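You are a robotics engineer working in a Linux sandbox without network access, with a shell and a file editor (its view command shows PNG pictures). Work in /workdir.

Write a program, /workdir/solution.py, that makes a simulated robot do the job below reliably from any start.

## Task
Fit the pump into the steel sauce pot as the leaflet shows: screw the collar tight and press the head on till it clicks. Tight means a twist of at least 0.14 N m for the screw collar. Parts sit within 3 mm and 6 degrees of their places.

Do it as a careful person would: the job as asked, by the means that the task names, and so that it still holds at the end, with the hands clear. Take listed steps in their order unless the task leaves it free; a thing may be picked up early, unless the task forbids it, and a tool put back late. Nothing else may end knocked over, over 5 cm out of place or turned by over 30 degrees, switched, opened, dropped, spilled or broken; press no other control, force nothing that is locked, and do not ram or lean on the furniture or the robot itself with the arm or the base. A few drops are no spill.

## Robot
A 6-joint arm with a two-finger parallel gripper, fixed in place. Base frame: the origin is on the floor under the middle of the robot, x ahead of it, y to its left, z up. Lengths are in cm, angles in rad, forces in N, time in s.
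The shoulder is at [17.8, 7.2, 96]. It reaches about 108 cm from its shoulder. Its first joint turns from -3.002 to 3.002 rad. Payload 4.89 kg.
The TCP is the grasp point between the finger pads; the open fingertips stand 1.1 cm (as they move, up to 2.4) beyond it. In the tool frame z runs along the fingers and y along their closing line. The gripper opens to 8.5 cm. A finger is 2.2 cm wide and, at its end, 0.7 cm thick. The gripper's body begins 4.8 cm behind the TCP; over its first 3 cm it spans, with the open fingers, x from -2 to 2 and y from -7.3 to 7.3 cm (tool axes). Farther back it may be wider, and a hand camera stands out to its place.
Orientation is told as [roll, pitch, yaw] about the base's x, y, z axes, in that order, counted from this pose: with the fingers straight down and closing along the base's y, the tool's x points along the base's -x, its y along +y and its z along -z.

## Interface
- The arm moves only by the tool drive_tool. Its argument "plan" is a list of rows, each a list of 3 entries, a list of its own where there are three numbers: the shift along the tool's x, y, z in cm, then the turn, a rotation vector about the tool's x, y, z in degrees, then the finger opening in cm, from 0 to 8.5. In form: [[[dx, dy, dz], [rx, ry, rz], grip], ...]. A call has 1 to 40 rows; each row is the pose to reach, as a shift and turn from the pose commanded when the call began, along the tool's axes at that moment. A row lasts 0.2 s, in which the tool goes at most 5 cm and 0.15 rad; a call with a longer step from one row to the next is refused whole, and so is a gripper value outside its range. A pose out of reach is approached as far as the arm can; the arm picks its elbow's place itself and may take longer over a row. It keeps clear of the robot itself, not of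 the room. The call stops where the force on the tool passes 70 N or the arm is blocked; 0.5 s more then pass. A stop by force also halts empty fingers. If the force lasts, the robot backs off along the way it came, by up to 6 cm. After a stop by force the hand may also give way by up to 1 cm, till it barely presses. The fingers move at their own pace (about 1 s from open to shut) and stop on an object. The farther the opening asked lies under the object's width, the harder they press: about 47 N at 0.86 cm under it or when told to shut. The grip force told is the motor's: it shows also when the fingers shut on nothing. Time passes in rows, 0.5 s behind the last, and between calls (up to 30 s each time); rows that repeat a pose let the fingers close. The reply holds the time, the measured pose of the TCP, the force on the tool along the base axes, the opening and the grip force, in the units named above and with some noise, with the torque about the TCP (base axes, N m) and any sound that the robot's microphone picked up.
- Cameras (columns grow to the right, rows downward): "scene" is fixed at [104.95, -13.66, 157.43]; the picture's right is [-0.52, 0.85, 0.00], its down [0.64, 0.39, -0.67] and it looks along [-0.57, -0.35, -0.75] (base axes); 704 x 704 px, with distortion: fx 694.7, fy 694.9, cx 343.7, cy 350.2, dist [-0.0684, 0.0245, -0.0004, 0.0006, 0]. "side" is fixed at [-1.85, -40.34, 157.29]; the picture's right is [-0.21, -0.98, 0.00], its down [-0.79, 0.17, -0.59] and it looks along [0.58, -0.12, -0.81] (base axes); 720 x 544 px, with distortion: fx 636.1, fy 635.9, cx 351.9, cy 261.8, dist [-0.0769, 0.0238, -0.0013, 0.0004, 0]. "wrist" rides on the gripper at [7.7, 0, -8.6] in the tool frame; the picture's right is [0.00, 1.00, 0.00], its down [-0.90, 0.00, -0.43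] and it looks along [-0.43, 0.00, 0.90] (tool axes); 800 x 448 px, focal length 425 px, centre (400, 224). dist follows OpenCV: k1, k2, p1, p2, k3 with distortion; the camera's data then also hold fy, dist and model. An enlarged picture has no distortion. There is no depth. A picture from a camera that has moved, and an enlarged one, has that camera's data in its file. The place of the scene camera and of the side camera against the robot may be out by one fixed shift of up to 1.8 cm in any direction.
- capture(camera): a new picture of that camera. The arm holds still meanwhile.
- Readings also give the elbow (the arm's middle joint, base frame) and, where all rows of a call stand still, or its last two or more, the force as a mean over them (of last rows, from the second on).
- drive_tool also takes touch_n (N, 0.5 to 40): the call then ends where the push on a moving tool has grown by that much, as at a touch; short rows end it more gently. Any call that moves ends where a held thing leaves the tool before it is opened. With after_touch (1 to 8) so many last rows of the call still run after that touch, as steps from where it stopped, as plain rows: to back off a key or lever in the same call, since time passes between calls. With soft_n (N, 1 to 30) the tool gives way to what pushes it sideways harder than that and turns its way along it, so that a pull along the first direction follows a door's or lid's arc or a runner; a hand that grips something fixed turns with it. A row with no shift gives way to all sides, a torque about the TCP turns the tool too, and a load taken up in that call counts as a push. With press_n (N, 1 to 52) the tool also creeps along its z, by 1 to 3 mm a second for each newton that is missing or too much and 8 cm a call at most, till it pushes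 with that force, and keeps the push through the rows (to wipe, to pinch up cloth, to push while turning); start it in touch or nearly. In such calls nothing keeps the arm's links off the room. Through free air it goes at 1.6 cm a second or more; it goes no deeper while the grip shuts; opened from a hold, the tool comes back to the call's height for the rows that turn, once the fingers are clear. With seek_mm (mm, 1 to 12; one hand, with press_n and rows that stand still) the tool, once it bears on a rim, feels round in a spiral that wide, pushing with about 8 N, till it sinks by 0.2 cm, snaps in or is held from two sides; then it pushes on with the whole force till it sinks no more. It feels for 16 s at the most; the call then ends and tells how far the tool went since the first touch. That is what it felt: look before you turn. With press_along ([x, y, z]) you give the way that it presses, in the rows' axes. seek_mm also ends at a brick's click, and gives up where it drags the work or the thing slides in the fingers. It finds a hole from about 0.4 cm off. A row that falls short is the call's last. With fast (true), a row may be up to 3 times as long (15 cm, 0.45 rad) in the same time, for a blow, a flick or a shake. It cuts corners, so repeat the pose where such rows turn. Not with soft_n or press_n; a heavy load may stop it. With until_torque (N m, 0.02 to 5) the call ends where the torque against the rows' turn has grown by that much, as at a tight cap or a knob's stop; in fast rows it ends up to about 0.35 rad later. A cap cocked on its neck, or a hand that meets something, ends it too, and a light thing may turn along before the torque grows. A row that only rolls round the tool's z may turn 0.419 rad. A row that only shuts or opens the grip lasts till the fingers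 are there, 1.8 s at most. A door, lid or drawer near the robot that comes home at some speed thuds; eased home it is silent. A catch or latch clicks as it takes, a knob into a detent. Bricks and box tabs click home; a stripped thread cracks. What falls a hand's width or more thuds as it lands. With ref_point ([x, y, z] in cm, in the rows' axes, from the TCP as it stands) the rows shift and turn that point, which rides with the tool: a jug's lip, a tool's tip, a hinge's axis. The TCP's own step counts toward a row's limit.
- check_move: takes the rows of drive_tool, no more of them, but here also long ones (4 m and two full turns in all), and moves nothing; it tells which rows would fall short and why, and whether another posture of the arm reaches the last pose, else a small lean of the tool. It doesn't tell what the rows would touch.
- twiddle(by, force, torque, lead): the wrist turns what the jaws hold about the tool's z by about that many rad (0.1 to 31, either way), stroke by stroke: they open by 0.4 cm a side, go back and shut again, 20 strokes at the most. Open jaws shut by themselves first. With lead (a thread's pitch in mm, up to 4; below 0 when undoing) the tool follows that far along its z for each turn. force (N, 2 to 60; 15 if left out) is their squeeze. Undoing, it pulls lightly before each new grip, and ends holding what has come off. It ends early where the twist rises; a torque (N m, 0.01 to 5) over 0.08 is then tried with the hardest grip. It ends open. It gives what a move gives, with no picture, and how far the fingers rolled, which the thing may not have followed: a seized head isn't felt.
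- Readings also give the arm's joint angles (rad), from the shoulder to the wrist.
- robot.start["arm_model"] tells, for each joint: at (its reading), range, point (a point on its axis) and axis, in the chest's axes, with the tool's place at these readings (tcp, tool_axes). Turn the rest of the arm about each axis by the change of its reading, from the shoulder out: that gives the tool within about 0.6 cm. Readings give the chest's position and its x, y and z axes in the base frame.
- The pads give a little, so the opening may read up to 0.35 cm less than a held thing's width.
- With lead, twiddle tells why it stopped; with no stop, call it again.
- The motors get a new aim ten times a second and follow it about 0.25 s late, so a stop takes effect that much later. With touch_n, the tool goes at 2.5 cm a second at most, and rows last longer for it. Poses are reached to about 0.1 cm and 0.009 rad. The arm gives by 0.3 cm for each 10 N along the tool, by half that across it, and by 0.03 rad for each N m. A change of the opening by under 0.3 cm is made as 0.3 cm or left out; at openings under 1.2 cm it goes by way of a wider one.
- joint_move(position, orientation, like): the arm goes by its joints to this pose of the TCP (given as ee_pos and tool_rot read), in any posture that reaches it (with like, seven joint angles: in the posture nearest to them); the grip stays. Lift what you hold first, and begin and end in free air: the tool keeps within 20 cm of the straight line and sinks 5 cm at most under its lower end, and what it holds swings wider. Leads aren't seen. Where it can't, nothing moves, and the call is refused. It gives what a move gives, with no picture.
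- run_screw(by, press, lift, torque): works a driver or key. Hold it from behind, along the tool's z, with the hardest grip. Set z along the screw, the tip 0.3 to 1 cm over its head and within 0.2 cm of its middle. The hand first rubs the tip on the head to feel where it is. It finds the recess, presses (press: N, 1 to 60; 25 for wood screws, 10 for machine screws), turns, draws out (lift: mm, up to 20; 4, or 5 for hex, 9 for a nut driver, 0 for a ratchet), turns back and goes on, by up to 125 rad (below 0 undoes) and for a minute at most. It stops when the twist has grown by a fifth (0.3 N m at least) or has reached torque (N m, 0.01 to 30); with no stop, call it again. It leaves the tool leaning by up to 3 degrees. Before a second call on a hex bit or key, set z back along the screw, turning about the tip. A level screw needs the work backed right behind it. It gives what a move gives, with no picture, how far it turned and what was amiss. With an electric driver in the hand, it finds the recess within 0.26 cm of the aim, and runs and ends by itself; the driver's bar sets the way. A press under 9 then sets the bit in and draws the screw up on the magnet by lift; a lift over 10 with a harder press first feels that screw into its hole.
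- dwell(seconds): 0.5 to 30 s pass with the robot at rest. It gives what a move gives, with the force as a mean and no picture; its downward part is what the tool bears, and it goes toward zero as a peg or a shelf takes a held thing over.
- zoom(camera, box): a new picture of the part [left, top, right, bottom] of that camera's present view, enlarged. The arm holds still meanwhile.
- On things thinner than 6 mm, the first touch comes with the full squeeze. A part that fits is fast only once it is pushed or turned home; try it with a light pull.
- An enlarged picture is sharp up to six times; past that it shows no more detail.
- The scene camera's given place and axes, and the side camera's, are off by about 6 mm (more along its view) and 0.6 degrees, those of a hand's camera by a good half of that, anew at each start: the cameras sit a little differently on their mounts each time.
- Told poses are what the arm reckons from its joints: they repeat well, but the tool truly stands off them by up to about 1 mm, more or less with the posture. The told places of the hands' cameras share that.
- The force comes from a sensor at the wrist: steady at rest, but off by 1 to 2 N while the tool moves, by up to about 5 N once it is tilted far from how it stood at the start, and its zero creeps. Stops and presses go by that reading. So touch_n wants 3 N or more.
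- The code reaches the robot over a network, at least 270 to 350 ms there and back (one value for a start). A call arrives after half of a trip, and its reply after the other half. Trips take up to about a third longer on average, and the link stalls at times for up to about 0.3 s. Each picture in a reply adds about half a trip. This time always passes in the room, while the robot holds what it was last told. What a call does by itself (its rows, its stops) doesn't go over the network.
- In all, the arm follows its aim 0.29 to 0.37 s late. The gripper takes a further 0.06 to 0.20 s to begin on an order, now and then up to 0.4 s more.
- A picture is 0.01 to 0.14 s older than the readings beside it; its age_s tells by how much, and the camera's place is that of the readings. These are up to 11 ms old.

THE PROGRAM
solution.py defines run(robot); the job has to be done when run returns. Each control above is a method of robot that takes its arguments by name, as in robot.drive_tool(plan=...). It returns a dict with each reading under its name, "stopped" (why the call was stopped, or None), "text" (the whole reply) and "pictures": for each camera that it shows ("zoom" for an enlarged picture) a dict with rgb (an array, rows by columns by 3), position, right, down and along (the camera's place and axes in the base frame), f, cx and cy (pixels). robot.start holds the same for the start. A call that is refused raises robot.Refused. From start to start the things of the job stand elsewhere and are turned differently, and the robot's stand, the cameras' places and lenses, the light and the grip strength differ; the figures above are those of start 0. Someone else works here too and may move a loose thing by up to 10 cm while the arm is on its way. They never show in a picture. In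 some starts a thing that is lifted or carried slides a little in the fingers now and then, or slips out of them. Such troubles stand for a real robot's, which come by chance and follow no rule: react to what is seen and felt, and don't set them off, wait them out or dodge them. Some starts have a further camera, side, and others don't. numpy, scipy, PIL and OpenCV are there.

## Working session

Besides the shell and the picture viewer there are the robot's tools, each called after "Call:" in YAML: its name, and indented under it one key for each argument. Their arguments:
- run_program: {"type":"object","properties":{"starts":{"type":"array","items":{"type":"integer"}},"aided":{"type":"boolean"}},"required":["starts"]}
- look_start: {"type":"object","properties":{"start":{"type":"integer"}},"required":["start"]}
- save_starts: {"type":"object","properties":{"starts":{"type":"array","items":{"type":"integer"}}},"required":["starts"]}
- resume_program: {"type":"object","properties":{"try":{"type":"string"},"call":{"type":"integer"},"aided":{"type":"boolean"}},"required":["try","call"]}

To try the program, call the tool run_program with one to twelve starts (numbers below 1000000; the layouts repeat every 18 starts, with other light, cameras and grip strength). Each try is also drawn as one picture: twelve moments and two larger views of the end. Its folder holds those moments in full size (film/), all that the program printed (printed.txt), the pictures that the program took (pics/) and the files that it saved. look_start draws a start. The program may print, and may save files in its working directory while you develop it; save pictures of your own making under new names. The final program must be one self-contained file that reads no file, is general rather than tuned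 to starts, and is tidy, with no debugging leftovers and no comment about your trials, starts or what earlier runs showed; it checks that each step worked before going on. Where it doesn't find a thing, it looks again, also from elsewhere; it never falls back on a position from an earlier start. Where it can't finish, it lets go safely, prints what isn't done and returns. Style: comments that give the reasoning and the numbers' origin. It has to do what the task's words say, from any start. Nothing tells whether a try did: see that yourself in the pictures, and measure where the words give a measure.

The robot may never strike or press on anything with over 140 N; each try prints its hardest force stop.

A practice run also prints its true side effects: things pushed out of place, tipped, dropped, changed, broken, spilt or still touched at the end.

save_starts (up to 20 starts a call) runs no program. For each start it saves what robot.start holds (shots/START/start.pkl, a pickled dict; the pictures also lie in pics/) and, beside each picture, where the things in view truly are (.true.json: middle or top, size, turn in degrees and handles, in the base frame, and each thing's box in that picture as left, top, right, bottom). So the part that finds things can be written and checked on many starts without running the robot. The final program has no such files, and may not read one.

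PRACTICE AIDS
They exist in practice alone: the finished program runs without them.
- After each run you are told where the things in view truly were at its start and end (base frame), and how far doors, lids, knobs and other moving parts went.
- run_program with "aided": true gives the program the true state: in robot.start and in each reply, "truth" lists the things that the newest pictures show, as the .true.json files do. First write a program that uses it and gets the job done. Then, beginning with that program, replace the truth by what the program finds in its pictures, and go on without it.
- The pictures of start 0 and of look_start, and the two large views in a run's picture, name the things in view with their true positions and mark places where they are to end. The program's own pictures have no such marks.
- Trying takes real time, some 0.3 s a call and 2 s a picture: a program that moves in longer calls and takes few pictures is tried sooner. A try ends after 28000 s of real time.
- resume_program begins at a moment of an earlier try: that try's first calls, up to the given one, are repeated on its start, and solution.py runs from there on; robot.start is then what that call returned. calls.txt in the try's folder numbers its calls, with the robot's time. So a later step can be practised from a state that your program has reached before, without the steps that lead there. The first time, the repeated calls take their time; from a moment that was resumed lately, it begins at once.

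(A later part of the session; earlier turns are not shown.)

```bash
cd /workdir && cat src/30_vision.py
```

```text
# --------------------------------------------------------------------------------------
# Vision. Only the wrist camera measures: it can go close, and its error can be found.
# --------------------------------------------------------------------------------------

def ramp(values, low, high):
    return np.clip((values - low) / (high - low), 0, 1)


def blur(image, sigma):
    return cv2.GaussianBlur(image, (0, 0), sigma)


def disc(diameter):
    size = 2 * int(diameter / 2) + 1
    return cv2.getStructuringElement(cv2.MORPH_ELLIPSE, (size, size))


def sample(image, pixels):
    pixels = pixels.astype(np.float32)
    return cv2.remap(image, pixels[..., 0], pixels[..., 1], cv2.INTER_LINEAR,
                     borderMode=cv2.BORDER_REPLICATE)


def fill(shape, outlines):
    """Mask of the convex hulls of these sets of pixel positions."""
    mask = np.zeros(shape, np.uint8)
    for outline in outlines:
        sixteenths = np.round(np.clip(outline, -2e4, 2e4) * 16).astype(np.int32)
        cv2.fillConvexPoly(mask, cv2.convexHull(sixteenths), 1, shift=4)
    return mask


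def camera_pose(picture):
    return frame_of_axes(unit(picture["down"]), unit(picture["along"]), picture["position"])


class Eye:
    """What is known of the wrist camera: its mount, the mount's error, the table's tone."""

    def __init__(self, picture, tool):
        self.told_mount = invert(tool) @ camera_pose(picture)
        self.error = np.eye(4)
        self.f, self.shape = picture["f"], picture["rgb"].shape[:2]
        self.table_tone = np.zeros(3, np.float32)

    @property
    def mount(self):
        return self.told_mount @ self.error

    def learn_table(self, views):
        """The table is the bluest large surface; colours are judged against it, which
        takes out the light's and the camera's cast."""
        tones = np.concatenate([view.tones[::4, ::4][view.free[::4, ::4]] for view in views])
        warmth = tones[:, 0]
        bluest = np.median(warmth[warmth < np.percentile(warmth, 25)])
        self.table_tone = np.median(tones[abs(warmth - bluest) < 0.08], 0)


class View:
    """One wrist picture. `hidden` are hulls that ride with the hand in front of the scene."""

    def __init__(self, eye, picture, tool, opening, hidden=()):
        self.eye, self.tool, self.rgb = eye, tool, picture["rgb"]
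        self.told, self.f, self.shape = camera_pose(picture), picture["f"], self.rgb.shape[:2]
        self.centre = np.array([picture["cx"], picture["cy"]]) - 0.5
        fingers = self.mask([carry(tool, box.corners) for box in finger_boxes(opening)])
        self.past_fingers = cv2.dilate(fingers, disc(self.f / 50)) == 0
        self.free = self.past_fingers & (cv2.dilate(self.mask(hidden), disc(self.f / 30)) == 0)

    @property
    def camera(self):
        return self.told @ self.eye.error

    def pixels(self, points, error=np.eye(4)):
        local = carry(invert(self.camera @ error), points)
        return self.f * local[..., :2] / np.maximum(local[..., 2:], 0.5) + self.centre

    def scale(self, point):
        """Pixels for each cm at that point."""
        return self.f / max(carry(invert(self.camera), point)[2], 0.5)

    def mask(self, hulls):
        return fill(self.shape, [self.pixels(hull) for hull in hulls])

    def read(self, image, pixels):
        """The image's values at these pixels, and zero outside it."""
        column, row = np.moveaxis(np.round(pixels).astype(int), -1, 0)
        inside = (row >= 0) & (row < self.shape[0]) & (column >= 0) & (column < self.shape[1])
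        return image[row * inside, column * inside] * inside

    def onto_level(self, points, height):
        """Where the rays through these points meet the level at that height."""
        rays = points - self.camera[:3, 3]
        drop = (height - self.camera[2, 3]) / np.minimum(rays[..., 2:], -1e-3)
        return self.camera[:3, 3] + rays * drop

    def ground(self, pixels, height):
        local = np.c_[(pixels - self.centre) / self.f, np.ones(len(pixels))]
        return self.onto_level(carry(self.camera, local), height)

    def plan(self, image, corner, count, step):
        """The image as a map of the level through `corner`, count x count cells."""
        lens = np.array([[self.f, 0, self.centre[0]], [0, self.f, self.centre[1]], [0, 0, 1]])
        level = np.array([[step, 0, corner[0]], [0, step, corner[1]], [0, 0, corner[2]], [0, 0, 1]])
        return cv2.warpPerspective(image, lens @ invert(self.camera)[:3] @ level, (count, count),
                                   flags=cv2.INTER_LINEAR | cv2.WARP_INVERSE_MAP)

    def tones(self):
        """Warmth (red over blue), greenness and lightness as logarithms, so that shade
        leaves the first two alone. The 12 keeps the grain of dark pixels small."""
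        red, green, blue = cv2.split(np.log(blur(self.rgb.astype(np.float32), 0.8) + 12))
        return cv2.merge([red - blue, green - (red + blue) / 2, (red + green + blue) / 3])

    def paint(self):
        """How surely each pixel has each colour. Against the table (spread 0.04), white and
        steel are warmer by 0.2 to 0.3, the stand is greener by 0.17, brown is less green
        by 0.08 where it isn't nearly black, and red by over 0.2."""
        warmth, green, light = cv2.split(self.tones - self.eye.table_tone)
        other, stand, red = ramp(warmth, 0.07, 0.17), ramp(green, 0.06, 0.12), ramp(-green, 0.13, 0.2)
        brown = other * np.maximum(ramp(-green, 0.035, 0.065), ramp(-light, 0.5, 0.9))
        white = ramp(warmth, 0.14, 0.24) * ramp(light, -0.45, -0.1) * (1 - brown)
        return {"table": (1 - other) * (1 - stand), "green": stand, "red": red,
                "brown": brown * (1 - red), "white": white, "steel": other}

    def coil(self, point):
        """Where there are stripes as fine as the spring's 0.4 cm pitch would be at that
        point. Closing less opening answers to them up to their outline, not to one edge."""
        kernel = disc(max(0.5 * self.scale(point), 5))
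        fine = blur(np.log(self.rgb.astype(np.float32) + 30), 0.7)
        depth = (cv2.morphologyEx(fine, cv2.MORPH_CLOSE, kernel)
                 - cv2.morphologyEx(fine, cv2.MORPH_OPEN, kernel))
        return cv2.morphologyEx(ramp(depth.max(2), 0.06, 0.2), cv2.MORPH_CLOSE, kernel)

    def closed(self, point):
        """Where neither table nor stand shows, but for gaps as narrow as the spring's."""
        covered = 1 - self.paint["table"] - self.paint["green"]
        return cv2.morphologyEx(covered, cv2.MORPH_CLOSE, disc(max(0.5 * self.scale(point), 3)))

    def evidence(self, colour, point):
        """From +1 where a pixel has that colour to -1 where it shows what things lie on."""
        if colour == "wire":
            return self.closed(point) * (1.5 + 0.5 * blur(self.coil(point), 1.5)) - 1
        return self.paint[colour] - self.paint["table"] - self.paint["green"] * (colour != "green")

    def edge_image(self, thing, point):
        """The picture in which to look for the thing's edges; the spring's gaps are closed."""
        if thing.colours != ["wire"]:
            return self.tones * np.float32([1.3, 2.0, 0.8])
        sigma = 0.04 * self.scale(point) + 0.5
        return 0.2 * sigma * blur(cv2.merge([self.coil(point), self.closed(point)]), sigma)


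# ---- Finding: outlines are matched on maps of the table, so that all views add up. ----

def find_pots(views, shoulder_heights, around, span):
    """Likely places of the pot's foot, best first: a steel disc with table all round it,
    at the height where the views agree on it."""
    step = 0.4
    count = int(2 * span / step)
    radius = norm(np.stack(np.mgrid[-18:19, -18:19], -1)) * step
    inside = (radius > POT_RADIUS - 1.3) & (radius < POT_RADIUS - 0.1)
    outside = (radius > POT_RADIUS + 0.2) & (radius < POT_RADIUS + 1.4)
    kernel = (inside / inside.sum() - outside / outside.sum()).astype(np.float32)
    scores = np.zeros((len(shoulder_heights), count, count), np.float32)
    for view in views:
        evidence = (view.paint["steel"] - 0.5) * view.free
        for score, height in zip(scores, shoulder_heights):
            level = view.plan(evidence, np.r_[around[:2] - span, height], count, step)
            response = cv2.filter2D(level, -1, kernel)
            score += response * abs(response)
    best = scores.max(0)
    rows, columns = np.nonzero((best == ndimage.maximum_filter(best, 15)) & (best > 0.2))
    found = [(best[row, column], *(around[:2] - span + step * np.array([column, row])),
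              shoulder_heights[scores[:, row, column].argmax()] - POT_SHOULDER)
             for row, column in zip(rows, columns)]
    return [np.array(place) for _, *place in sorted(found, reverse=True)]


def seeds_of(thing, views, maps, height, allowed):
    """Places on the table with a blob of the thing's main colour and about its width."""
    width = min(np.ptp(thing.corners, axis=0))
    found = []
    for view, evidence in zip(views, maps):
        sigma = 0.3 * width * view.f / (view.camera[2, 3] - height) / 2
        half = cv2.pyrDown(evidence[thing.colours[0]])
        blobs = blur(half, sigma) - blur(half, 2.5 * sigma)
        rows, columns = np.nonzero((blobs == ndimage.maximum_filter(blobs, int(4 * sigma) + 3))
                                   & (blobs > 0.25) & (blur(half, sigma) > -0.3))
        places = view.ground(2.0 * np.c_[columns, rows], height)
        found += [(blobs[row, column], place) for row, column, place, ok
                  in zip(rows, columns, places, allowed(places)) if ok]
    seeds = []
    for _, place in sorted(found, key=lambda entry: -entry[0]):
        if all(norm(place - seed) > 0.5 * width + 0.5 for seed in seeds):
            seeds.append(place)
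    return seeds[:12]


def match_at(thing, views, maps, seed, table, rest):
    """(score, pose) of the best yaw and place near the seed for this way of resting. A view
    scores 1 where the outline is filled with the right colours and bare table lies round it."""
    step = max(0.14, thing.size / 30)
    half, play = int((thing.size + 2.5) / step), int((0.4 * thing.size + 1.2) / step)
    corner = seed - step * (half + play) * np.array([1, 1, 0])
    levels = [(view, {colour: view.plan(image, corner, 2 * (half + play) + 1, step)
                      for colour, image in evidence.items()})
              for view, evidence in zip(views, maps) if view.read(view.free, view.pixels(seed))]
    # The gap keeps a thin tube or spout that lies a little off from counting against itself.
    gap, band = disc(0.16 * thing.size / step), disc((0.16 * thing.size + 1.0) / step)
    best = (-1.0, None)
    for yaw in circle_steps(1 if thing.lathed and abs(rest[2, 2]) > 0.99 else 30) if levels else ():
        pose, total = shift(np.r_[seed[:2], table]) @ spin(yaw) @ rest, 0
        for view, level in levels:
            masks = {colour: fill((2 * half + 1,) * 2, [
                (view.onto_level(hull, seed[2]) - seed)[:, :2] / step + half
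                for hull in thing.hulls(pose, colour)]) for colour in thing.colours}
            outside, score = 1 - cv2.dilate(np.max(list(masks.values()), 0), gap), 0
            for colour, mask in masks.items():
                around = cv2.dilate(mask, band) * outside
                kernel = mask / max(mask.sum(), 1) - around / max(around.sum(), 1)
                score += cv2.matchTemplate(level[colour], kernel.astype(np.float32), cv2.TM_CCORR)
            # Cubes let one clear view count for more than several doubtful ones.
            total += (score / (2 * len(masks))) ** 3
        row, column = np.unravel_index(total.argmax(), total.shape)
        if np.cbrt(total.max()) > best[0]:
            best = np.cbrt(total.max()), shift([(column - play) * step, (row - play) * step, 0]) @ pose
    return best


def colour_maps(thing, views, height, known):
    """The evidence for the thing's colours in each view. What the fingers or the `known`
    things cover counts neither for nor against."""
    maps = []
    for view in views:
        covered = view.mask([hull for other in known for hull in other.hulls(other.pose)])
        usable = view.free & (cv2.dilate(covered, disc(5)) == 0)
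        below = np.r_[view.camera[:2, 3], height]
        maps.append({colour: view.evidence(colour, below) * usable for colour in thing.colours})
    return maps


def find(thing, views, table, allowed, known):
    """Candidates for a thing on the table, best first: for each place its score and one
    pose for every way of resting that matches about as well as the best."""
    height = table + min(carry(rest, thing.middle)[2] for rest in thing.rests) + 0.4
    maps = colour_maps(thing, views, height, known)
    found = []
    for seed in seeds_of(thing, views, maps, height, allowed):
        matches = sorted((match_at(thing, views, maps, seed, table, rest) for rest in thing.rests),
                         key=lambda match: -match[0])
        top = matches[0][0]
        if top > 0.35:
            found.append((top, [pose for score, pose in matches if score > 0.75 * top]))
    candidates = []
    for score, poses in sorted(found, key=lambda entry: -entry[0]):
        if all(norm(carry(poses[0], thing.middle) - carry(others[0], thing.middle)) > 3
               for _, others in candidates):
            candidates.append((score, poses))
    return candidates


# ---- Measuring: the model's edges are laid onto the pictures' edges. ----

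def outline_of(view, hulls, spacing):
    """Points (in the room) on the outline of these convex hulls, and its picture normals."""
    pictured = [view.pixels(hull) for hull in hulls]
    points, normals = [], []
    for hull, pixels in zip(hulls, pictured):
        loop = cv2.convexHull(pixels.astype(np.float32), returnPoints=False)[:, 0]
        loop = np.r_[loop, loop[0]]
        sides = np.diff(pixels[loop], axis=0)
        run = np.r_[0, np.cumsum(norm(sides))]
        stations = np.arange(spacing / 2, run[-1], spacing)
        points.append(np.stack([np.interp(stations, run, axis) for axis in hull[loop].T], -1))
        normals.append(unit(sides[np.searchsorted(run, stations) - 1])[:, ::-1] * [1, -1])
    points, normals = np.concatenate(points), np.concatenate(normals)
    outer = view.read(fill(view.shape, pictured), view.pixels(points) + 2.5 * normals) == 0
    return points[outer], normals[outer]


def edges_of(view, thing, pose, others, usable):
    """The outline and rims that this view can see past the thing itself and the others."""
    spacing = max(0.15, thing.size / 30)
    eye = view.camera[:3, 3]
    edges = [outline_of(view, thing.hulls(pose), spacing * view.scale(carry(pose, thing.middle)))]
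    for radius, height, side in thing.rims:
        if side * (carry(invert(pose), eye)[2] - height) > 0:
            points = carry(pose, ring(radius, height, int(2 * np.pi * radius / spacing) + 16))
            pixels = view.pixels(points)
            edges.append((points, unit(np.roll(pixels, 1, 0) - np.roll(pixels, -1, 0))[:, ::-1] * [1, -1]))
    points, normals = (np.concatenate(column) for column in zip(*edges))
    rays = points[:, None] + unit(eye - points)[:, None] * (0.1 * 1.45 ** np.arange(14))[:, None]
    seen = view.read(usable, view.pixels(points))
    for blocker, place in [(thing, pose)] + [(other, other.pose) for other in others]:
        seen &= blocker.distance(rays, place).min(1) > -0.03
    return points[seen], normals[seen]


def steps_across(image, pixels, normals, reach, scale):
    """Along each normal, the four clearest steps in the image: offsets (cm) and weights."""
    offsets = np.arange(-int(reach * scale) - 3, int(reach * scale) + 4)
    lines = pixels[:, None] + normals[:, None] * offsets[:, None]
    along = normals[:, None, ::-1] * [1, -1]
    profile = np.mean([sample(image, lines + k * along) for k in (-1.5, 0, 1.5)], 0)
    profile = profile.reshape(*lines.shape[:2], -1)
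    strength = norm(profile[:, 2:] - profile[:, :-2])
    before, here, after = strength[:, :-2], strength[:, 1:-1], strength[:, 2:]
    peaks = np.where((here >= before) & (here > after), here, 0)
    places = offsets[2:-2] + 0.5 * (before - after) / np.minimum(before - 2 * here + after, -1e-6)
    best = np.argsort(-peaks, 1)[:, :4]
    # Grain makes steps of about 0.02; a faint true edge 0.06.
    return (np.take_along_axis(places, best, 1) / scale,
            ramp(np.take_along_axis(peaks, best, 1), 0.02, 0.1))


def freedom(shifts, turns=(0, 0, 0), axes=np.eye(3)):
    """How far a pose may be off (one sigma; cm and rad) along and about these axes."""
    columns = np.kron(np.eye(2), axes) * np.r_[shifts, turns]
    return columns[:, columns.any(0)]


class Fit:
    """The pose, near a guess, in which a thing's edges meet most edges in the views.
    quality: the share of its edges that do; weight: their number less those that don't.
    With `lens` (a freedom, too) the error of the camera's mount is fitted along."""

    def __init__(self, thing, guess, views, free, others=(), reach=0.9, pivot=None,
                 lens=np.zeros((6, 0)), held=False):
        self.thing, self.guess, self.views, self.others = thing, guess, views, others
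        self.free, self.lens, self.held = free, lens, held
        self.pivot = carry(guess, thing.middle) if pivot is None else pivot
        self.images = [view.edge_image(thing, self.pivot) for view in views]
        self.state = np.zeros(free.shape[1] + lens.shape[1])
        self.random = np.random.default_rng(0)
        self.quality = self.weight = 0.0
        stages = [(reach, 0.15), (reach / 2, 0.09), (0.25, 0.05), (0.15, 0.035), (0.15, 0.035)]
        for stage, (span, tolerance) in enumerate(stages):
            if not self.observe(span, tolerance):
                break
            step = self.polish(self.search(0.5 ** stage) if stage < 2 else 0 * self.state)
            self.state += step
            support = self.support(step, 1.4).max(-1)
            self.quality, self.weight = support.mean(), (2 * support - 1).sum()
        self.pose, self.error = self.poses(self.state)

    def poses(self, state):
        count = self.free.shape[1]
        return (nudge(self.free @ state[:count], self.pivot) @ self.guess,
                nudge(self.lens @ state[count:], np.zeros(3)))

    def observe(self, span, tolerance):
        """Collect the steps near each edge point, and how the state moves the point."""
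        pose, error = self.poses(self.state)
        varied = [self.poses(self.state + 0.01 * axis) for axis in np.eye(len(self.state))]
        rows = []
        for view, image in zip(self.views, self.images):
            usable = view.past_fingers if self.held else view.free
            points, normals = edges_of(view, self.thing, pose, self.others, usable)
            if len(points):
                scale, pixels = view.scale(self.pivot), view.pixels(points, error)
                local = carry(invert(pose), points)
                moves = [((view.pixels(carry(p, local), e) - pixels) * normals).sum(1) for p, e in varied]
                rows.append((np.stack(moves, 1) / (0.01 * scale),
                             *steps_across(image, pixels, normals, span, scale),
                             np.full((len(points), 1), max(tolerance, 0.7 / scale))))
        if sum(len(row[0]) for row in rows) < 15:
            self.quality = self.weight = 0.0
            return False
        self.slopes, self.offsets, self.strengths, self.tolerance = map(np.concatenate, zip(*rows))
        return True

    def support(self, steps, slack=1.0):
        misses = self.offsets - (steps @ self.slopes.T)[..., None]
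        return self.strengths * np.exp(-0.5 * (misses / (slack * self.tolerance)) ** 2)

    def search(self, spread):
        """Random search that narrows on its best tenth: a wrong edge nearby can't trap it."""
        steps = self.random.normal(0, spread, (400, len(self.state)))
        steps[0] = 0
        for _ in range(6):
            gains = 0.3 * self.support(steps).max(-1).sum(-1) - 0.5 * norm(self.state + steps) ** 2
            best = steps[np.argsort(-gains)[:40]]
            mixes = self.random.normal(0, 1.1 / np.sqrt(40), (200, 40))
            steps = np.r_[best, best[:10].mean(0) + mixes @ (best - best.mean(0))]
        return best[0]

    def polish(self, step):
        """Least squares on each point's best step; neighbours err alike, by about 0.5 mm."""
        every = np.arange(len(self.slopes))
        for _ in range(6):
            support = self.support(step, 1.3)
            chosen = support.argmax(1)
            weighted = self.slopes.T * support[every, chosen] / 0.05 ** 2
            step = np.linalg.solve(weighted @ self.slopes + np.eye(len(step)),
                                   weighted @ self.offsets[every, chosen] - self.state)
        return step


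def label_profiles(views, foot):
    """Round the pot's wall, degree by degree: its brownness, the step in its tones, and how
    squarely it was seen."""
    outward = heading(np.radians(np.arange(360)))
    wall = foot + POT_RADIUS * outward + LABEL_HEIGHTS[:, None, None] * UP
    brown, step, weight = np.zeros((3, 360))
    for view in views:
        pixels = view.pixels(wall)
        facing = (unit(view.camera[:3, 3] - wall) * outward).sum(-1)
        sight = (ramp(facing, 0.1, 0.5) * view.read(view.free, pixels)).mean(0)
        tones = sample(view.tones, pixels).mean(0)
        brown += sight * sample(view.paint["brown"], pixels).mean(0)
        step += sight * norm(np.roll(tones, 1, 0) - np.roll(tones, -1, 0))
        weight += sight
    return brown / (weight + 0.05), step / (weight + 0.05), weight


def find_label(views, foot):
    """(azimuth, sure): the middle of the brown label; sure where both its ends were seen."""
    brown, step, weight = label_profiles(views, foot)
    width = 2 * LABEL_HALF_ANGLE + 1
    within, wider = (ndimage.uniform_filter1d(brown, size, mode="wrap") * size
                     for size in (width, width + 24))
    scores = within / width - (wider - within) / 24
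    ends = []
    for side in (-1, 1):
        near = scores.argmax() + side * LABEL_HALF_ANGLE + np.arange(-5, 6)
        peak = near[step[near % 360].argmax()] + np.arange(-1, 2)
        ends.append(np.average(peak, weights=step[peak % 360] + 1e-6))
    sure = (scores.max() > 0.35 and abs(ends[1] - ends[0] - 2 * LABEL_HALF_ANGLE) < 3
            and weight[np.round(ends).astype(int) % 360].min() > 0.4)
    return np.radians(np.mean(ends)), sure
```

```bash
cd /workdir && cat src/40_arm.py src/50_room.py
```

```text
# --------------------------------------------------------------------------------------
# The arm.
# --------------------------------------------------------------------------------------

class Setback(Exception):
    """A step didn't work out; it is worth looking again and trying anew."""


class Arm:
    """Kinematics with the elbow up and the wrist unflipped, as the arm starts. The lengths
    (cm) are those between the axes of robot.start["arm_model"]."""

    UPPER, FORE, WRIST, SIDE, TOOL = 42.5, 39.2, 10.0, 13.4, 24.2
    LINK_RADIUS = 6.0

    def __init__(self, start):
        model = start["arm_model"]
        self.shoulder = np.add(start["chest position"], model["point"][0])
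        self.limits = np.array([span for span in model["range"] if span[1] > span[0]])

    def joints(self, tool):
        """Joint angles for tool poses; NaN where out of reach, near a joint's end or with the
        elbow nearly straight."""
        x, z = tool[..., :3, 0], tool[..., :3, 2]
        wrist = tool[..., :3, 3] - self.TOOL * z - self.shoulder
        with np.errstate(invalid="ignore"):
            base = (np.arctan2(wrist[..., 1], wrist[..., 0])
                    - np.arcsin(self.SIDE / norm(wrist[..., :2])))
            out, side = heading(base), heading(base + np.pi / 2)
            dip = np.arctan2(-(z * out).sum(-1), -z[..., 2])
            far = (wrist * out).sum(-1) - self.WRIST * np.cos(dip)
            high = wrist[..., 2] + self.WRIST * np.sin(dip)
            bend = np.arccos((far ** 2 + high ** 2 - self.UPPER ** 2 - self.FORE ** 2)
                             / (2 * self.UPPER * self.FORE))
        lift = np.arctan2(far, high) - np.arctan2(self.FORE * np.sin(bend),
                                                  self.UPPER + self.FORE * np.cos(bend))
        unrolled = -heading(base, np.pi / 2 + dip)
        roll = np.arctan2((x * np.cross(z, unrolled)).sum(-1), (x * unrolled).sum(-1))
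        joints = np.stack([base, lift, bend, lift + bend - dip, angle_between(z, side), roll], -1)
        inside = (joints > self.limits[:, 0] + 0.05) & (joints < self.limits[:, 1] - 0.05)
        return np.where((inside.all(-1) & (bend > 0.2))[..., None], joints, np.nan)

    def chain(self, joints):
        """Elbow, end of the forearm, wrist centre and the tool's pose at these angles."""
        base, lift, bend, pitch, swing, roll = np.moveaxis(joints, -1, 0)
        dip, side = lift + bend - pitch, heading(base + np.pi / 2)
        elbow = self.shoulder + self.UPPER * heading(base, lift)
        forearm = elbow + self.FORE * heading(base, lift + bend)
        link = heading(base, np.pi / 2 + dip)
        wrist = forearm + self.SIDE * side + self.WRIST * link
        z = np.cos(swing)[..., None] * side - np.sin(swing)[..., None] * heading(base, dip)
        y = np.sin(roll)[..., None] * link - np.cos(roll)[..., None] * np.cross(z, link)
        return elbow, forearm, wrist, frame_of_axes(y, z, wrist + self.TOOL * z)

    def pose(self, joints):
        return self.chain(joints)[3]

    def links(self, joints):
        """Centres of balls of LINK_RADIUS that cover the forearm and the wrist."""
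        elbow, forearm, wrist, tool = self.chain(joints)
        side, z = heading(joints[..., 0] + np.pi / 2), tool[..., :3, 2]
        return np.stack([elbow + share * (forearm - elbow) for share in np.linspace(0.2, 1, 6)]
                        + [forearm + 0.5 * self.SIDE * side, forearm + self.SIDE * side,
                           wrist, wrist + 5 * z], -2)

    def out_from_shoulder(self, point):
        """(azimuth, distance) of a point from the first joint's axis."""
        offset = (point - self.shoulder)[..., :2]
        return np.arctan2(offset[..., 1], offset[..., 0]), norm(offset)


DOWN = turn([0, np.pi, 0])
ROW_SHIFT, ROW_TURN = 4.5, 0.135     # a tenth under what a row may do


def eased(count):
    """Shares of a way, from rest to rest; the largest step is 1.3 times the mean."""
    time = np.linspace(0, 1, count + 1)
    speeds = ramp(np.minimum(time[1:] + time[:-1], 2 - time[1:] - time[:-1]), 0, 0.45)
    return np.cumsum(speeds) / speeds.sum()


def straight(start, goal, shares):
    poses = start @ turn(np.multiply.outer(shares, turn_of(invert(start) @ goal)))
    poses[:, :3, 3] += np.multiply.outer(shares, (goal - start)[:3, 3])
    return poses


def rows_needed(poses, pace=ROW_SHIFT):
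    """How many rows each step between these poses takes at least."""
    steps = invert(poses[:-1]) @ poses[1:]
    return np.maximum(norm(steps[:, :3, 3]) / pace, norm(turn_of(steps)) / ROW_TURN)


class Hand:
    """The robot's calls in terms of poses, and what the hand holds."""

    def __init__(self, robot):
        self.robot, self.arm = robot, Arm(robot.start)
        self.order, self.heard = OPEN, ""
        self.part = self.hold = self.held_width = None    # hold: the part's pose in the tool frame
        self.note(robot.start)
        self.eye = Eye(robot.start["pictures"]["wrist"], self.pose)

    def note(self, reply):
        rotation = Rotation.from_euler("xyz", reply["tool_rot"]).as_matrix()
        self.pose = frame(rotation, reply["ee_pos"]) @ DOWN
        self.joints = np.delete(reply["joint angles"], 2)     # the third is a dummy
        self.opening, self.stopped = reply["gripper_width"], reply.get("stopped")
        self.force = np.array(reply.get("mean force", reply["ft_force"]))
        self.torque = np.array(reply["ft_torque"])
        self.heard += str(reply.get("heard") or "")

    def follow(self, poses, **guards):
        """Drive through the poses, one a row. True if nothing stopped it."""
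        for first in range(0, len(poses), 40):
            steps = invert(poses[first - 1] if first else self.pose) @ poses[first:first + 40]
            plan = [[step[:3, 3].tolist(), np.degrees(turn_of(step)).tolist(), float(self.order)]
                    for step in steps]
            self.note(self.robot.drive_tool(plan=plan, **guards))
            if self.stopped:
                break
        self.check_hold()
        return not self.stopped

    def check_hold(self):
        """The fingers are told 0.9 cm under the width, so they close up on a lost part."""
        if self.part and self.opening < self.held_width - 0.45:
            part = self.part
            part.pose, self.part = self.pose @ self.hold, None
            raise Setback(f"the {part.name} slipped out of the fingers")

    def line(self, goal, pace=3.0, **guards):
        count = int(1.35 * rows_needed(np.array([self.pose, goal]), pace)[0]) + 1
        return self.follow(straight(self.pose, goal, np.r_[eased(count), 1]), **guards)

    def land(self, goal):
        """A line, and a second one for what the joints' play has left over."""
        if self.line(goal) and norm((self.pose - goal)[:3, 3]) > 0.04:
            self.line(goal)

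    def feel(self, goal, careful=()):
        """A line that ends at a touch of 4 N, just clear of the noise; True if it did. As a
        stop comes 0.3 s late, it creeps near the `careful` distances before the goal."""
        length = norm((goal - self.pose)[:3, 3])
        done = [0.0]
        while done[-1] < length:
            slow = any(-0.6 < length - done[-1] - place < 0.8 for place in careful)
            done.append(done[-1] + (0.16 if slow else 0.45))
        shares = np.minimum(np.r_[done[1:], length] / max(length, 1e-3), 1)
        return not self.follow(straight(self.pose, goal, shares), touch_n=4.0)

    def sweep(self, joints):
        """Along a close row of joint angles, easing in and out."""
        run = np.r_[0, np.cumsum(rows_needed(self.arm.pose(joints)) + 1e-6)]
        stations = np.r_[eased(int(1.35 * run[-1]) + 2), 1] * run[-1]
        path = np.stack([np.interp(stations, run, angles) for angles in joints.T], -1)
        if not self.follow(self.arm.pose(path)):
            raise Setback(f"the arm was stopped on its way ({self.stopped})")

    def fingers(self, opening):
        self.order = np.clip(opening, 0, OPEN)
        self.follow(np.array([self.pose] * 2))

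    def release(self, opening):
        self.part.pose, self.part = self.pose @ self.hold, None
        self.fingers(opening)

    def view(self, point=None, radius=None):
        """A picture; with a point and a radius, enlarged to that ball (six times at most)."""
        if point is None:
            picture = self.robot.capture(camera="wrist")["pictures"]["wrist"]
        else:
            size = np.array(self.eye.shape[::-1])
            local = carry(invert(self.pose @ self.eye.mount), point)
            half = np.clip(self.eye.f * radius / local[2] / size[1], 1 / 12, 0.5) * size
            centre = np.clip(self.eye.f * local[:2] / local[2] + size / 2, half, size - half)
            box = np.round(np.r_[centre - half, centre + half]).astype(int).tolist()
            picture = self.robot.zoom(camera="wrist", box=box)["pictures"]["zoom"]
        carried = self.part.hulls(self.pose @ self.hold) if self.part else ()
        return View(self.eye, picture, self.pose, self.opening, carried)


# --------------------------------------------------------------------------------------
# The room: what stands where, and how much space that leaves.
# --------------------------------------------------------------------------------------

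class Clutter:
    """All that isn't modelled (leaflets, other people's things, walls), as a height map of
    1 cm cells. A ray that ends on bare table has passed through empty space; whatever hides
    the table from every view is taken to be as tall as the rays allow."""

    SPAN = 85
    LEVELS = np.arange(0, 30, 2.0)     # the tallest thing on the table, a leaflet, is 26.5 cm

    def __init__(self, arm, centre, table):
        self.arm, self.corner = arm, np.r_[centre[:2] - self.SPAN, table]
        self.count = 2 * self.SPAN
        rows, columns = np.mgrid[:self.count, :self.count]
        self.cells = self.corner + np.stack([columns, rows, 0 * rows], -1)
        self.clear = np.zeros((len(self.LEVELS), self.count, self.count), bool)
        self.bare = np.zeros((self.count, self.count), bool)
        self.field = self.inset = None

    def carve(self, view, known):
        table = ((blur(view.paint["table"], 1.5) > 0.5) & view.free).astype(np.uint8)
        _, labels, sizes, _ = cv2.connectedComponentsWithStats(table)
        table *= sizes[labels, cv2.CC_STAT_AREA] > 3000      # not the leaflet's blue boxes
        modelled = view.mask([hull for thing in known for hull in thing.hulls(thing.pose)])
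        empty = np.maximum(table, cv2.dilate(modelled, disc(21))) * view.free
        empty = cv2.erode(cv2.morphologyEx(empty, cv2.MORPH_CLOSE, disc(7)), disc(5))
        self.bare |= view.plan(table, self.corner, self.count, 1) > 0
        for clear, level in zip(self.clear, self.LEVELS):
            if self.corner[2] + level < view.camera[2, 3] - 3:
                clear |= view.plan(empty, self.corner + level * UP, self.count, 1) > 0
        self.field = self.inset = None

    def table_inset(self, points):
        """How far inside the table's outline (the hull of all bare cells) the points lie."""
        if self.inset is None:
            cells = np.argwhere(ndimage.binary_opening(self.bare, iterations=2))[:, ::-1]
            top = fill(self.bare.shape, [cells] if len(cells) else [])
            self.inset = ndimage.distance_transform_edt(top) - ndimage.distance_transform_edt(1 - top)
        return self.look_up(self.inset, (points - self.corner)[..., 1::-1])

    @staticmethod
    def look_up(grid, indices):
        return ndimage.map_coordinates(grid, np.moveaxis(indices, -1, 0), order=1, mode="nearest")

    def distance(self, points):
        if self.field is None:
            inset = self.table_inset(self.cells)
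            height = np.where(self.clear[0], -1, (~self.clear * self.LEVELS[:, None, None]).max(0))
            # Far beyond the table there may be a wall; between it and the robot there is floor.
            height[inset < -14] = 100
            near = (self.arm.out_from_shoulder(self.cells)[1] < 45) | (inset > 0)
            between = fill(inset.shape, [np.argwhere(near)[:, ::-1]]) > 0
            height[between & (inset < 1.5)] = -1
            solid = np.arange(0, 60, 2.0)[:, None, None] <= height
            self.field = (ndimage.distance_transform_edt(~solid, (2, 1, 1))
                          - ndimage.distance_transform_edt(solid, (2, 1, 1)) - 0.5)
        return self.look_up(self.field, (points - self.corner)[..., ::-1] / [2, 1, 1])


class Room:
    def __init__(self, hand):
        self.hand, self.arm = hand, hand.arm
        self.pot, self.stand, self.parts = make_pot(), make_stand(), make_parts()
        self.table = self.clutter = None

    def things(self, *without):
        """Those whose place is known, but for the held one and those named."""
        return [thing for thing in (self.pot, self.stand, *self.parts) if thing.pose is not None
                and thing is not self.hand.part and thing not in without]

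    def place_pot(self, pose):
        """What is fitted goes along with the pot."""
        for part in self.parts:
            if part.fitted:
                part.pose = shift((pose - self.pot.pose)[:3, 3]) @ part.pose
        self.pot.pose = pose

    def seat_of(self, part):
        return shift(self.pot.pose[:3, 3] + part.seat * UP)

    def distance(self, points, without=()):
        """From the points to the modelled things, up to 10 cm."""
        nearest = np.full(points.shape[:-1], 10.0)
        for thing in self.things(*without):
            close = norm(points - thing.centre) < thing.size + 10
            nearest[close] = np.minimum(nearest[close], thing.distance(points[close], thing.pose))
        return nearest

    def clearance(self, tools, opening, without=(), load=None, flat=1.0):
        """The least gap (cm) round hand, arm and load (points in the tool frame) at each tool
        pose; -inf out of reach. The gap over the table, which is known best, counts `flat` times."""
        joints = self.arm.joints(tools)
        reached = np.isfinite(joints).all(-1)
        gaps = np.full(len(tools), -np.inf)
        tools, joints = tools[reached], joints[reached]
        fine, coarse = hand_points(round(float(opening), 1))
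        fine = fine if load is None else np.r_[fine, load]
        least = np.full(len(tools), 10.0)
        # The coarse points lie 2.2 cm apart, so a thin stem may come 0.7 cm nearer than they tell.
        for points, slack in ((carry(tools, fine), 0), (carry(tools, coarse), 0.7),
                              (self.arm.links(joints), Arm.LINK_RADIUS)):
            if self.clutter and len(tools):
                gap = np.minimum(self.distance(points, without), self.clutter.distance(points))
                over = flat * (points[..., 2] - self.table - slack)
                least = np.minimum(least, np.minimum(gap - slack, over).min(-1))
        gaps[reached] = least
        return gaps

    def load(self):
        hand = self.hand
        return carry(hand.hold, hand.part.corners[::6]) if hand.part else None

    def route(self, goal, opening):
        """Joint angles along a clear way to the goal: direct, or lifted as little as will do."""
        start, best = self.hand.pose, (-np.inf, None)
        ends = np.array([start, goal])
        inward = -heading(self.arm.out_from_shoulder(ends[:, :3, 3])[0])
        first = self.hand.joints
        for rise, pull in itertools.product((0, 4, 8, 13, 19, 26, 35), (0, 0.4, 0.8)):
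            if pull and not rise:
                continue
            lifts = np.maximum(ends[:, 2, 3].min() + rise - ends[:, 2, 3], rise / 3)
            above = shift(lifts[:, None] * (UP + pull * inward)) @ ends
            stops = np.r_[[first], self.arm.joints(np.r_[above, [goal]])]
            if not rise:
                stops = stops[[0, 3]]
            if not np.isfinite(stops).all():
                continue
            path = np.concatenate([np.linspace(a, b, int(abs(b - a).max() / 0.06 + abs(b - a)[:3].max() / 0.025) + 2)
                                   for a, b in zip(stops, stops[1:])])
            tools = self.arm.pose(path)
            gaps = self.clearance(tools, opening, load=self.load())
            gaps[~np.isfinite(gaps)] = 0 if rise else -1
            # 2 cm on the way; next to the ends no more than they have themselves.
            away = norm(tools[:, None, :3, 3] - ends[:, :3, 3])
            spare = (gaps - np.minimum((gaps[[0, -1]] - 0.25 + 0.15 * away).min(1), 2.0)).min()
            if spare >= 0:
                return path
            best = max(best, (spare, path), key=lambda entry: entry[0])
        if best[0] < -1.2:
            raise Setback("there is no clear way for the arm")
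        return best[1]

    def go(self, goal, opening=None):
        hand = self.hand
        opening = hand.opening if opening is None else opening
        path = self.route(goal, max(opening, hand.opening))
        if not hand.part:
            hand.order = opening
        hand.sweep(path)

    def viewpoint(self, points, distance, preference, without=(), yaw=0.0):
        """A tool pose from which the camera sees the points, at about that distance.
        preference(tools, directions from the points to the camera) gives each a cost."""
        hand, target = self.hand, np.mean(points, 0)
        # The fingers fill the picture's lower third, and a held part its middle.
        aims = unit([[-0.45, -0.12, 1], [0.45, -0.12, 1]] if hand.part else [[0, -0.16, 1]])
        grid = np.array(list(itertools.product(
            circle_steps(16), np.radians([-50, -35, -15, 0, 15, 30]), np.radians([-25, 0, 25]),
            (1, 1.3, 1.7), range(len(aims)))))
        tools = spin(yaw + grid[:, 0]) @ DOWN @ turn(np.c_[grid[:, 2], -grid[:, 1], 0 * grid[:, 0]])
        cameras = tools @ hand.eye.mount
        directions = -np.einsum("nij,nj->ni", cameras[:, :3, :3], aims[grid[:, 4].astype(int)])
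        places = target + directions * distance * grid[:, 3:4]
        tools[:, :3, 3] = places - cameras[:, :3, 3]
        costs = (preference(tools, directions) + 1.2 * (grid[:, 3] - 1)
                 + 0.12 * abs(self.arm.joints(tools) - hand.joints).max(1))
        order = [k for k in np.argsort(costs) if np.isfinite(costs[k]) and directions[k, 2] > 0.45]
        best = (np.inf, None)
        for first in range(0, len(order), 30):
            batch = order[first:first + 30]
            if costs[batch[0]] > best[0]:
                break
            gaps = self.clearance(tools[batch], hand.opening if hand.part else OPEN, load=self.load())
            rays = (points[:, None] + np.linspace(0.08, 1, 16)[:, None]
                    * (places[batch][:, None, None] - points[:, None]))
            hidden = np.minimum(self.distance(rays, without), self.clutter.distance(rays) + 1).min(-1) < 0.1
            totals = np.where(gaps > 1.5, costs[batch] + 2 * hidden.mean(1) + 0.2 * ramp(-gaps, -4, -1.5), np.inf)
            best = min(best, (totals.min(), tools[batch[totals.argmin()]]), key=lambda entry: entry[0])
        if best[1] is None:
            raise Setback("there is no room for the camera")
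        return best[1]

    def free_spots(self, part):
        """Two places on bare table to lay the part: roomy, well within reach, off the edge."""
        cells = self.clutter.cells[self.clutter.bare][::3]
        reach = self.arm.out_from_shoulder(cells)[1]
        space = np.min([self.clutter.distance(cells + 2 * UP), self.clutter.table_inset(cells)]
                       + [thing.distance(cells + UP, thing.pose) for thing in self.things(part)], 0)
        merit = (np.minimum(space, 13) - 0.3 * np.maximum(abs(reach - 62) - 12, 0)
                 - 0.04 * norm(cells - part.centre))
        first = cells[merit.argmax()]
        return first, cells[(merit - 100 * (norm(cells - first) < 9)).argmax()]
```

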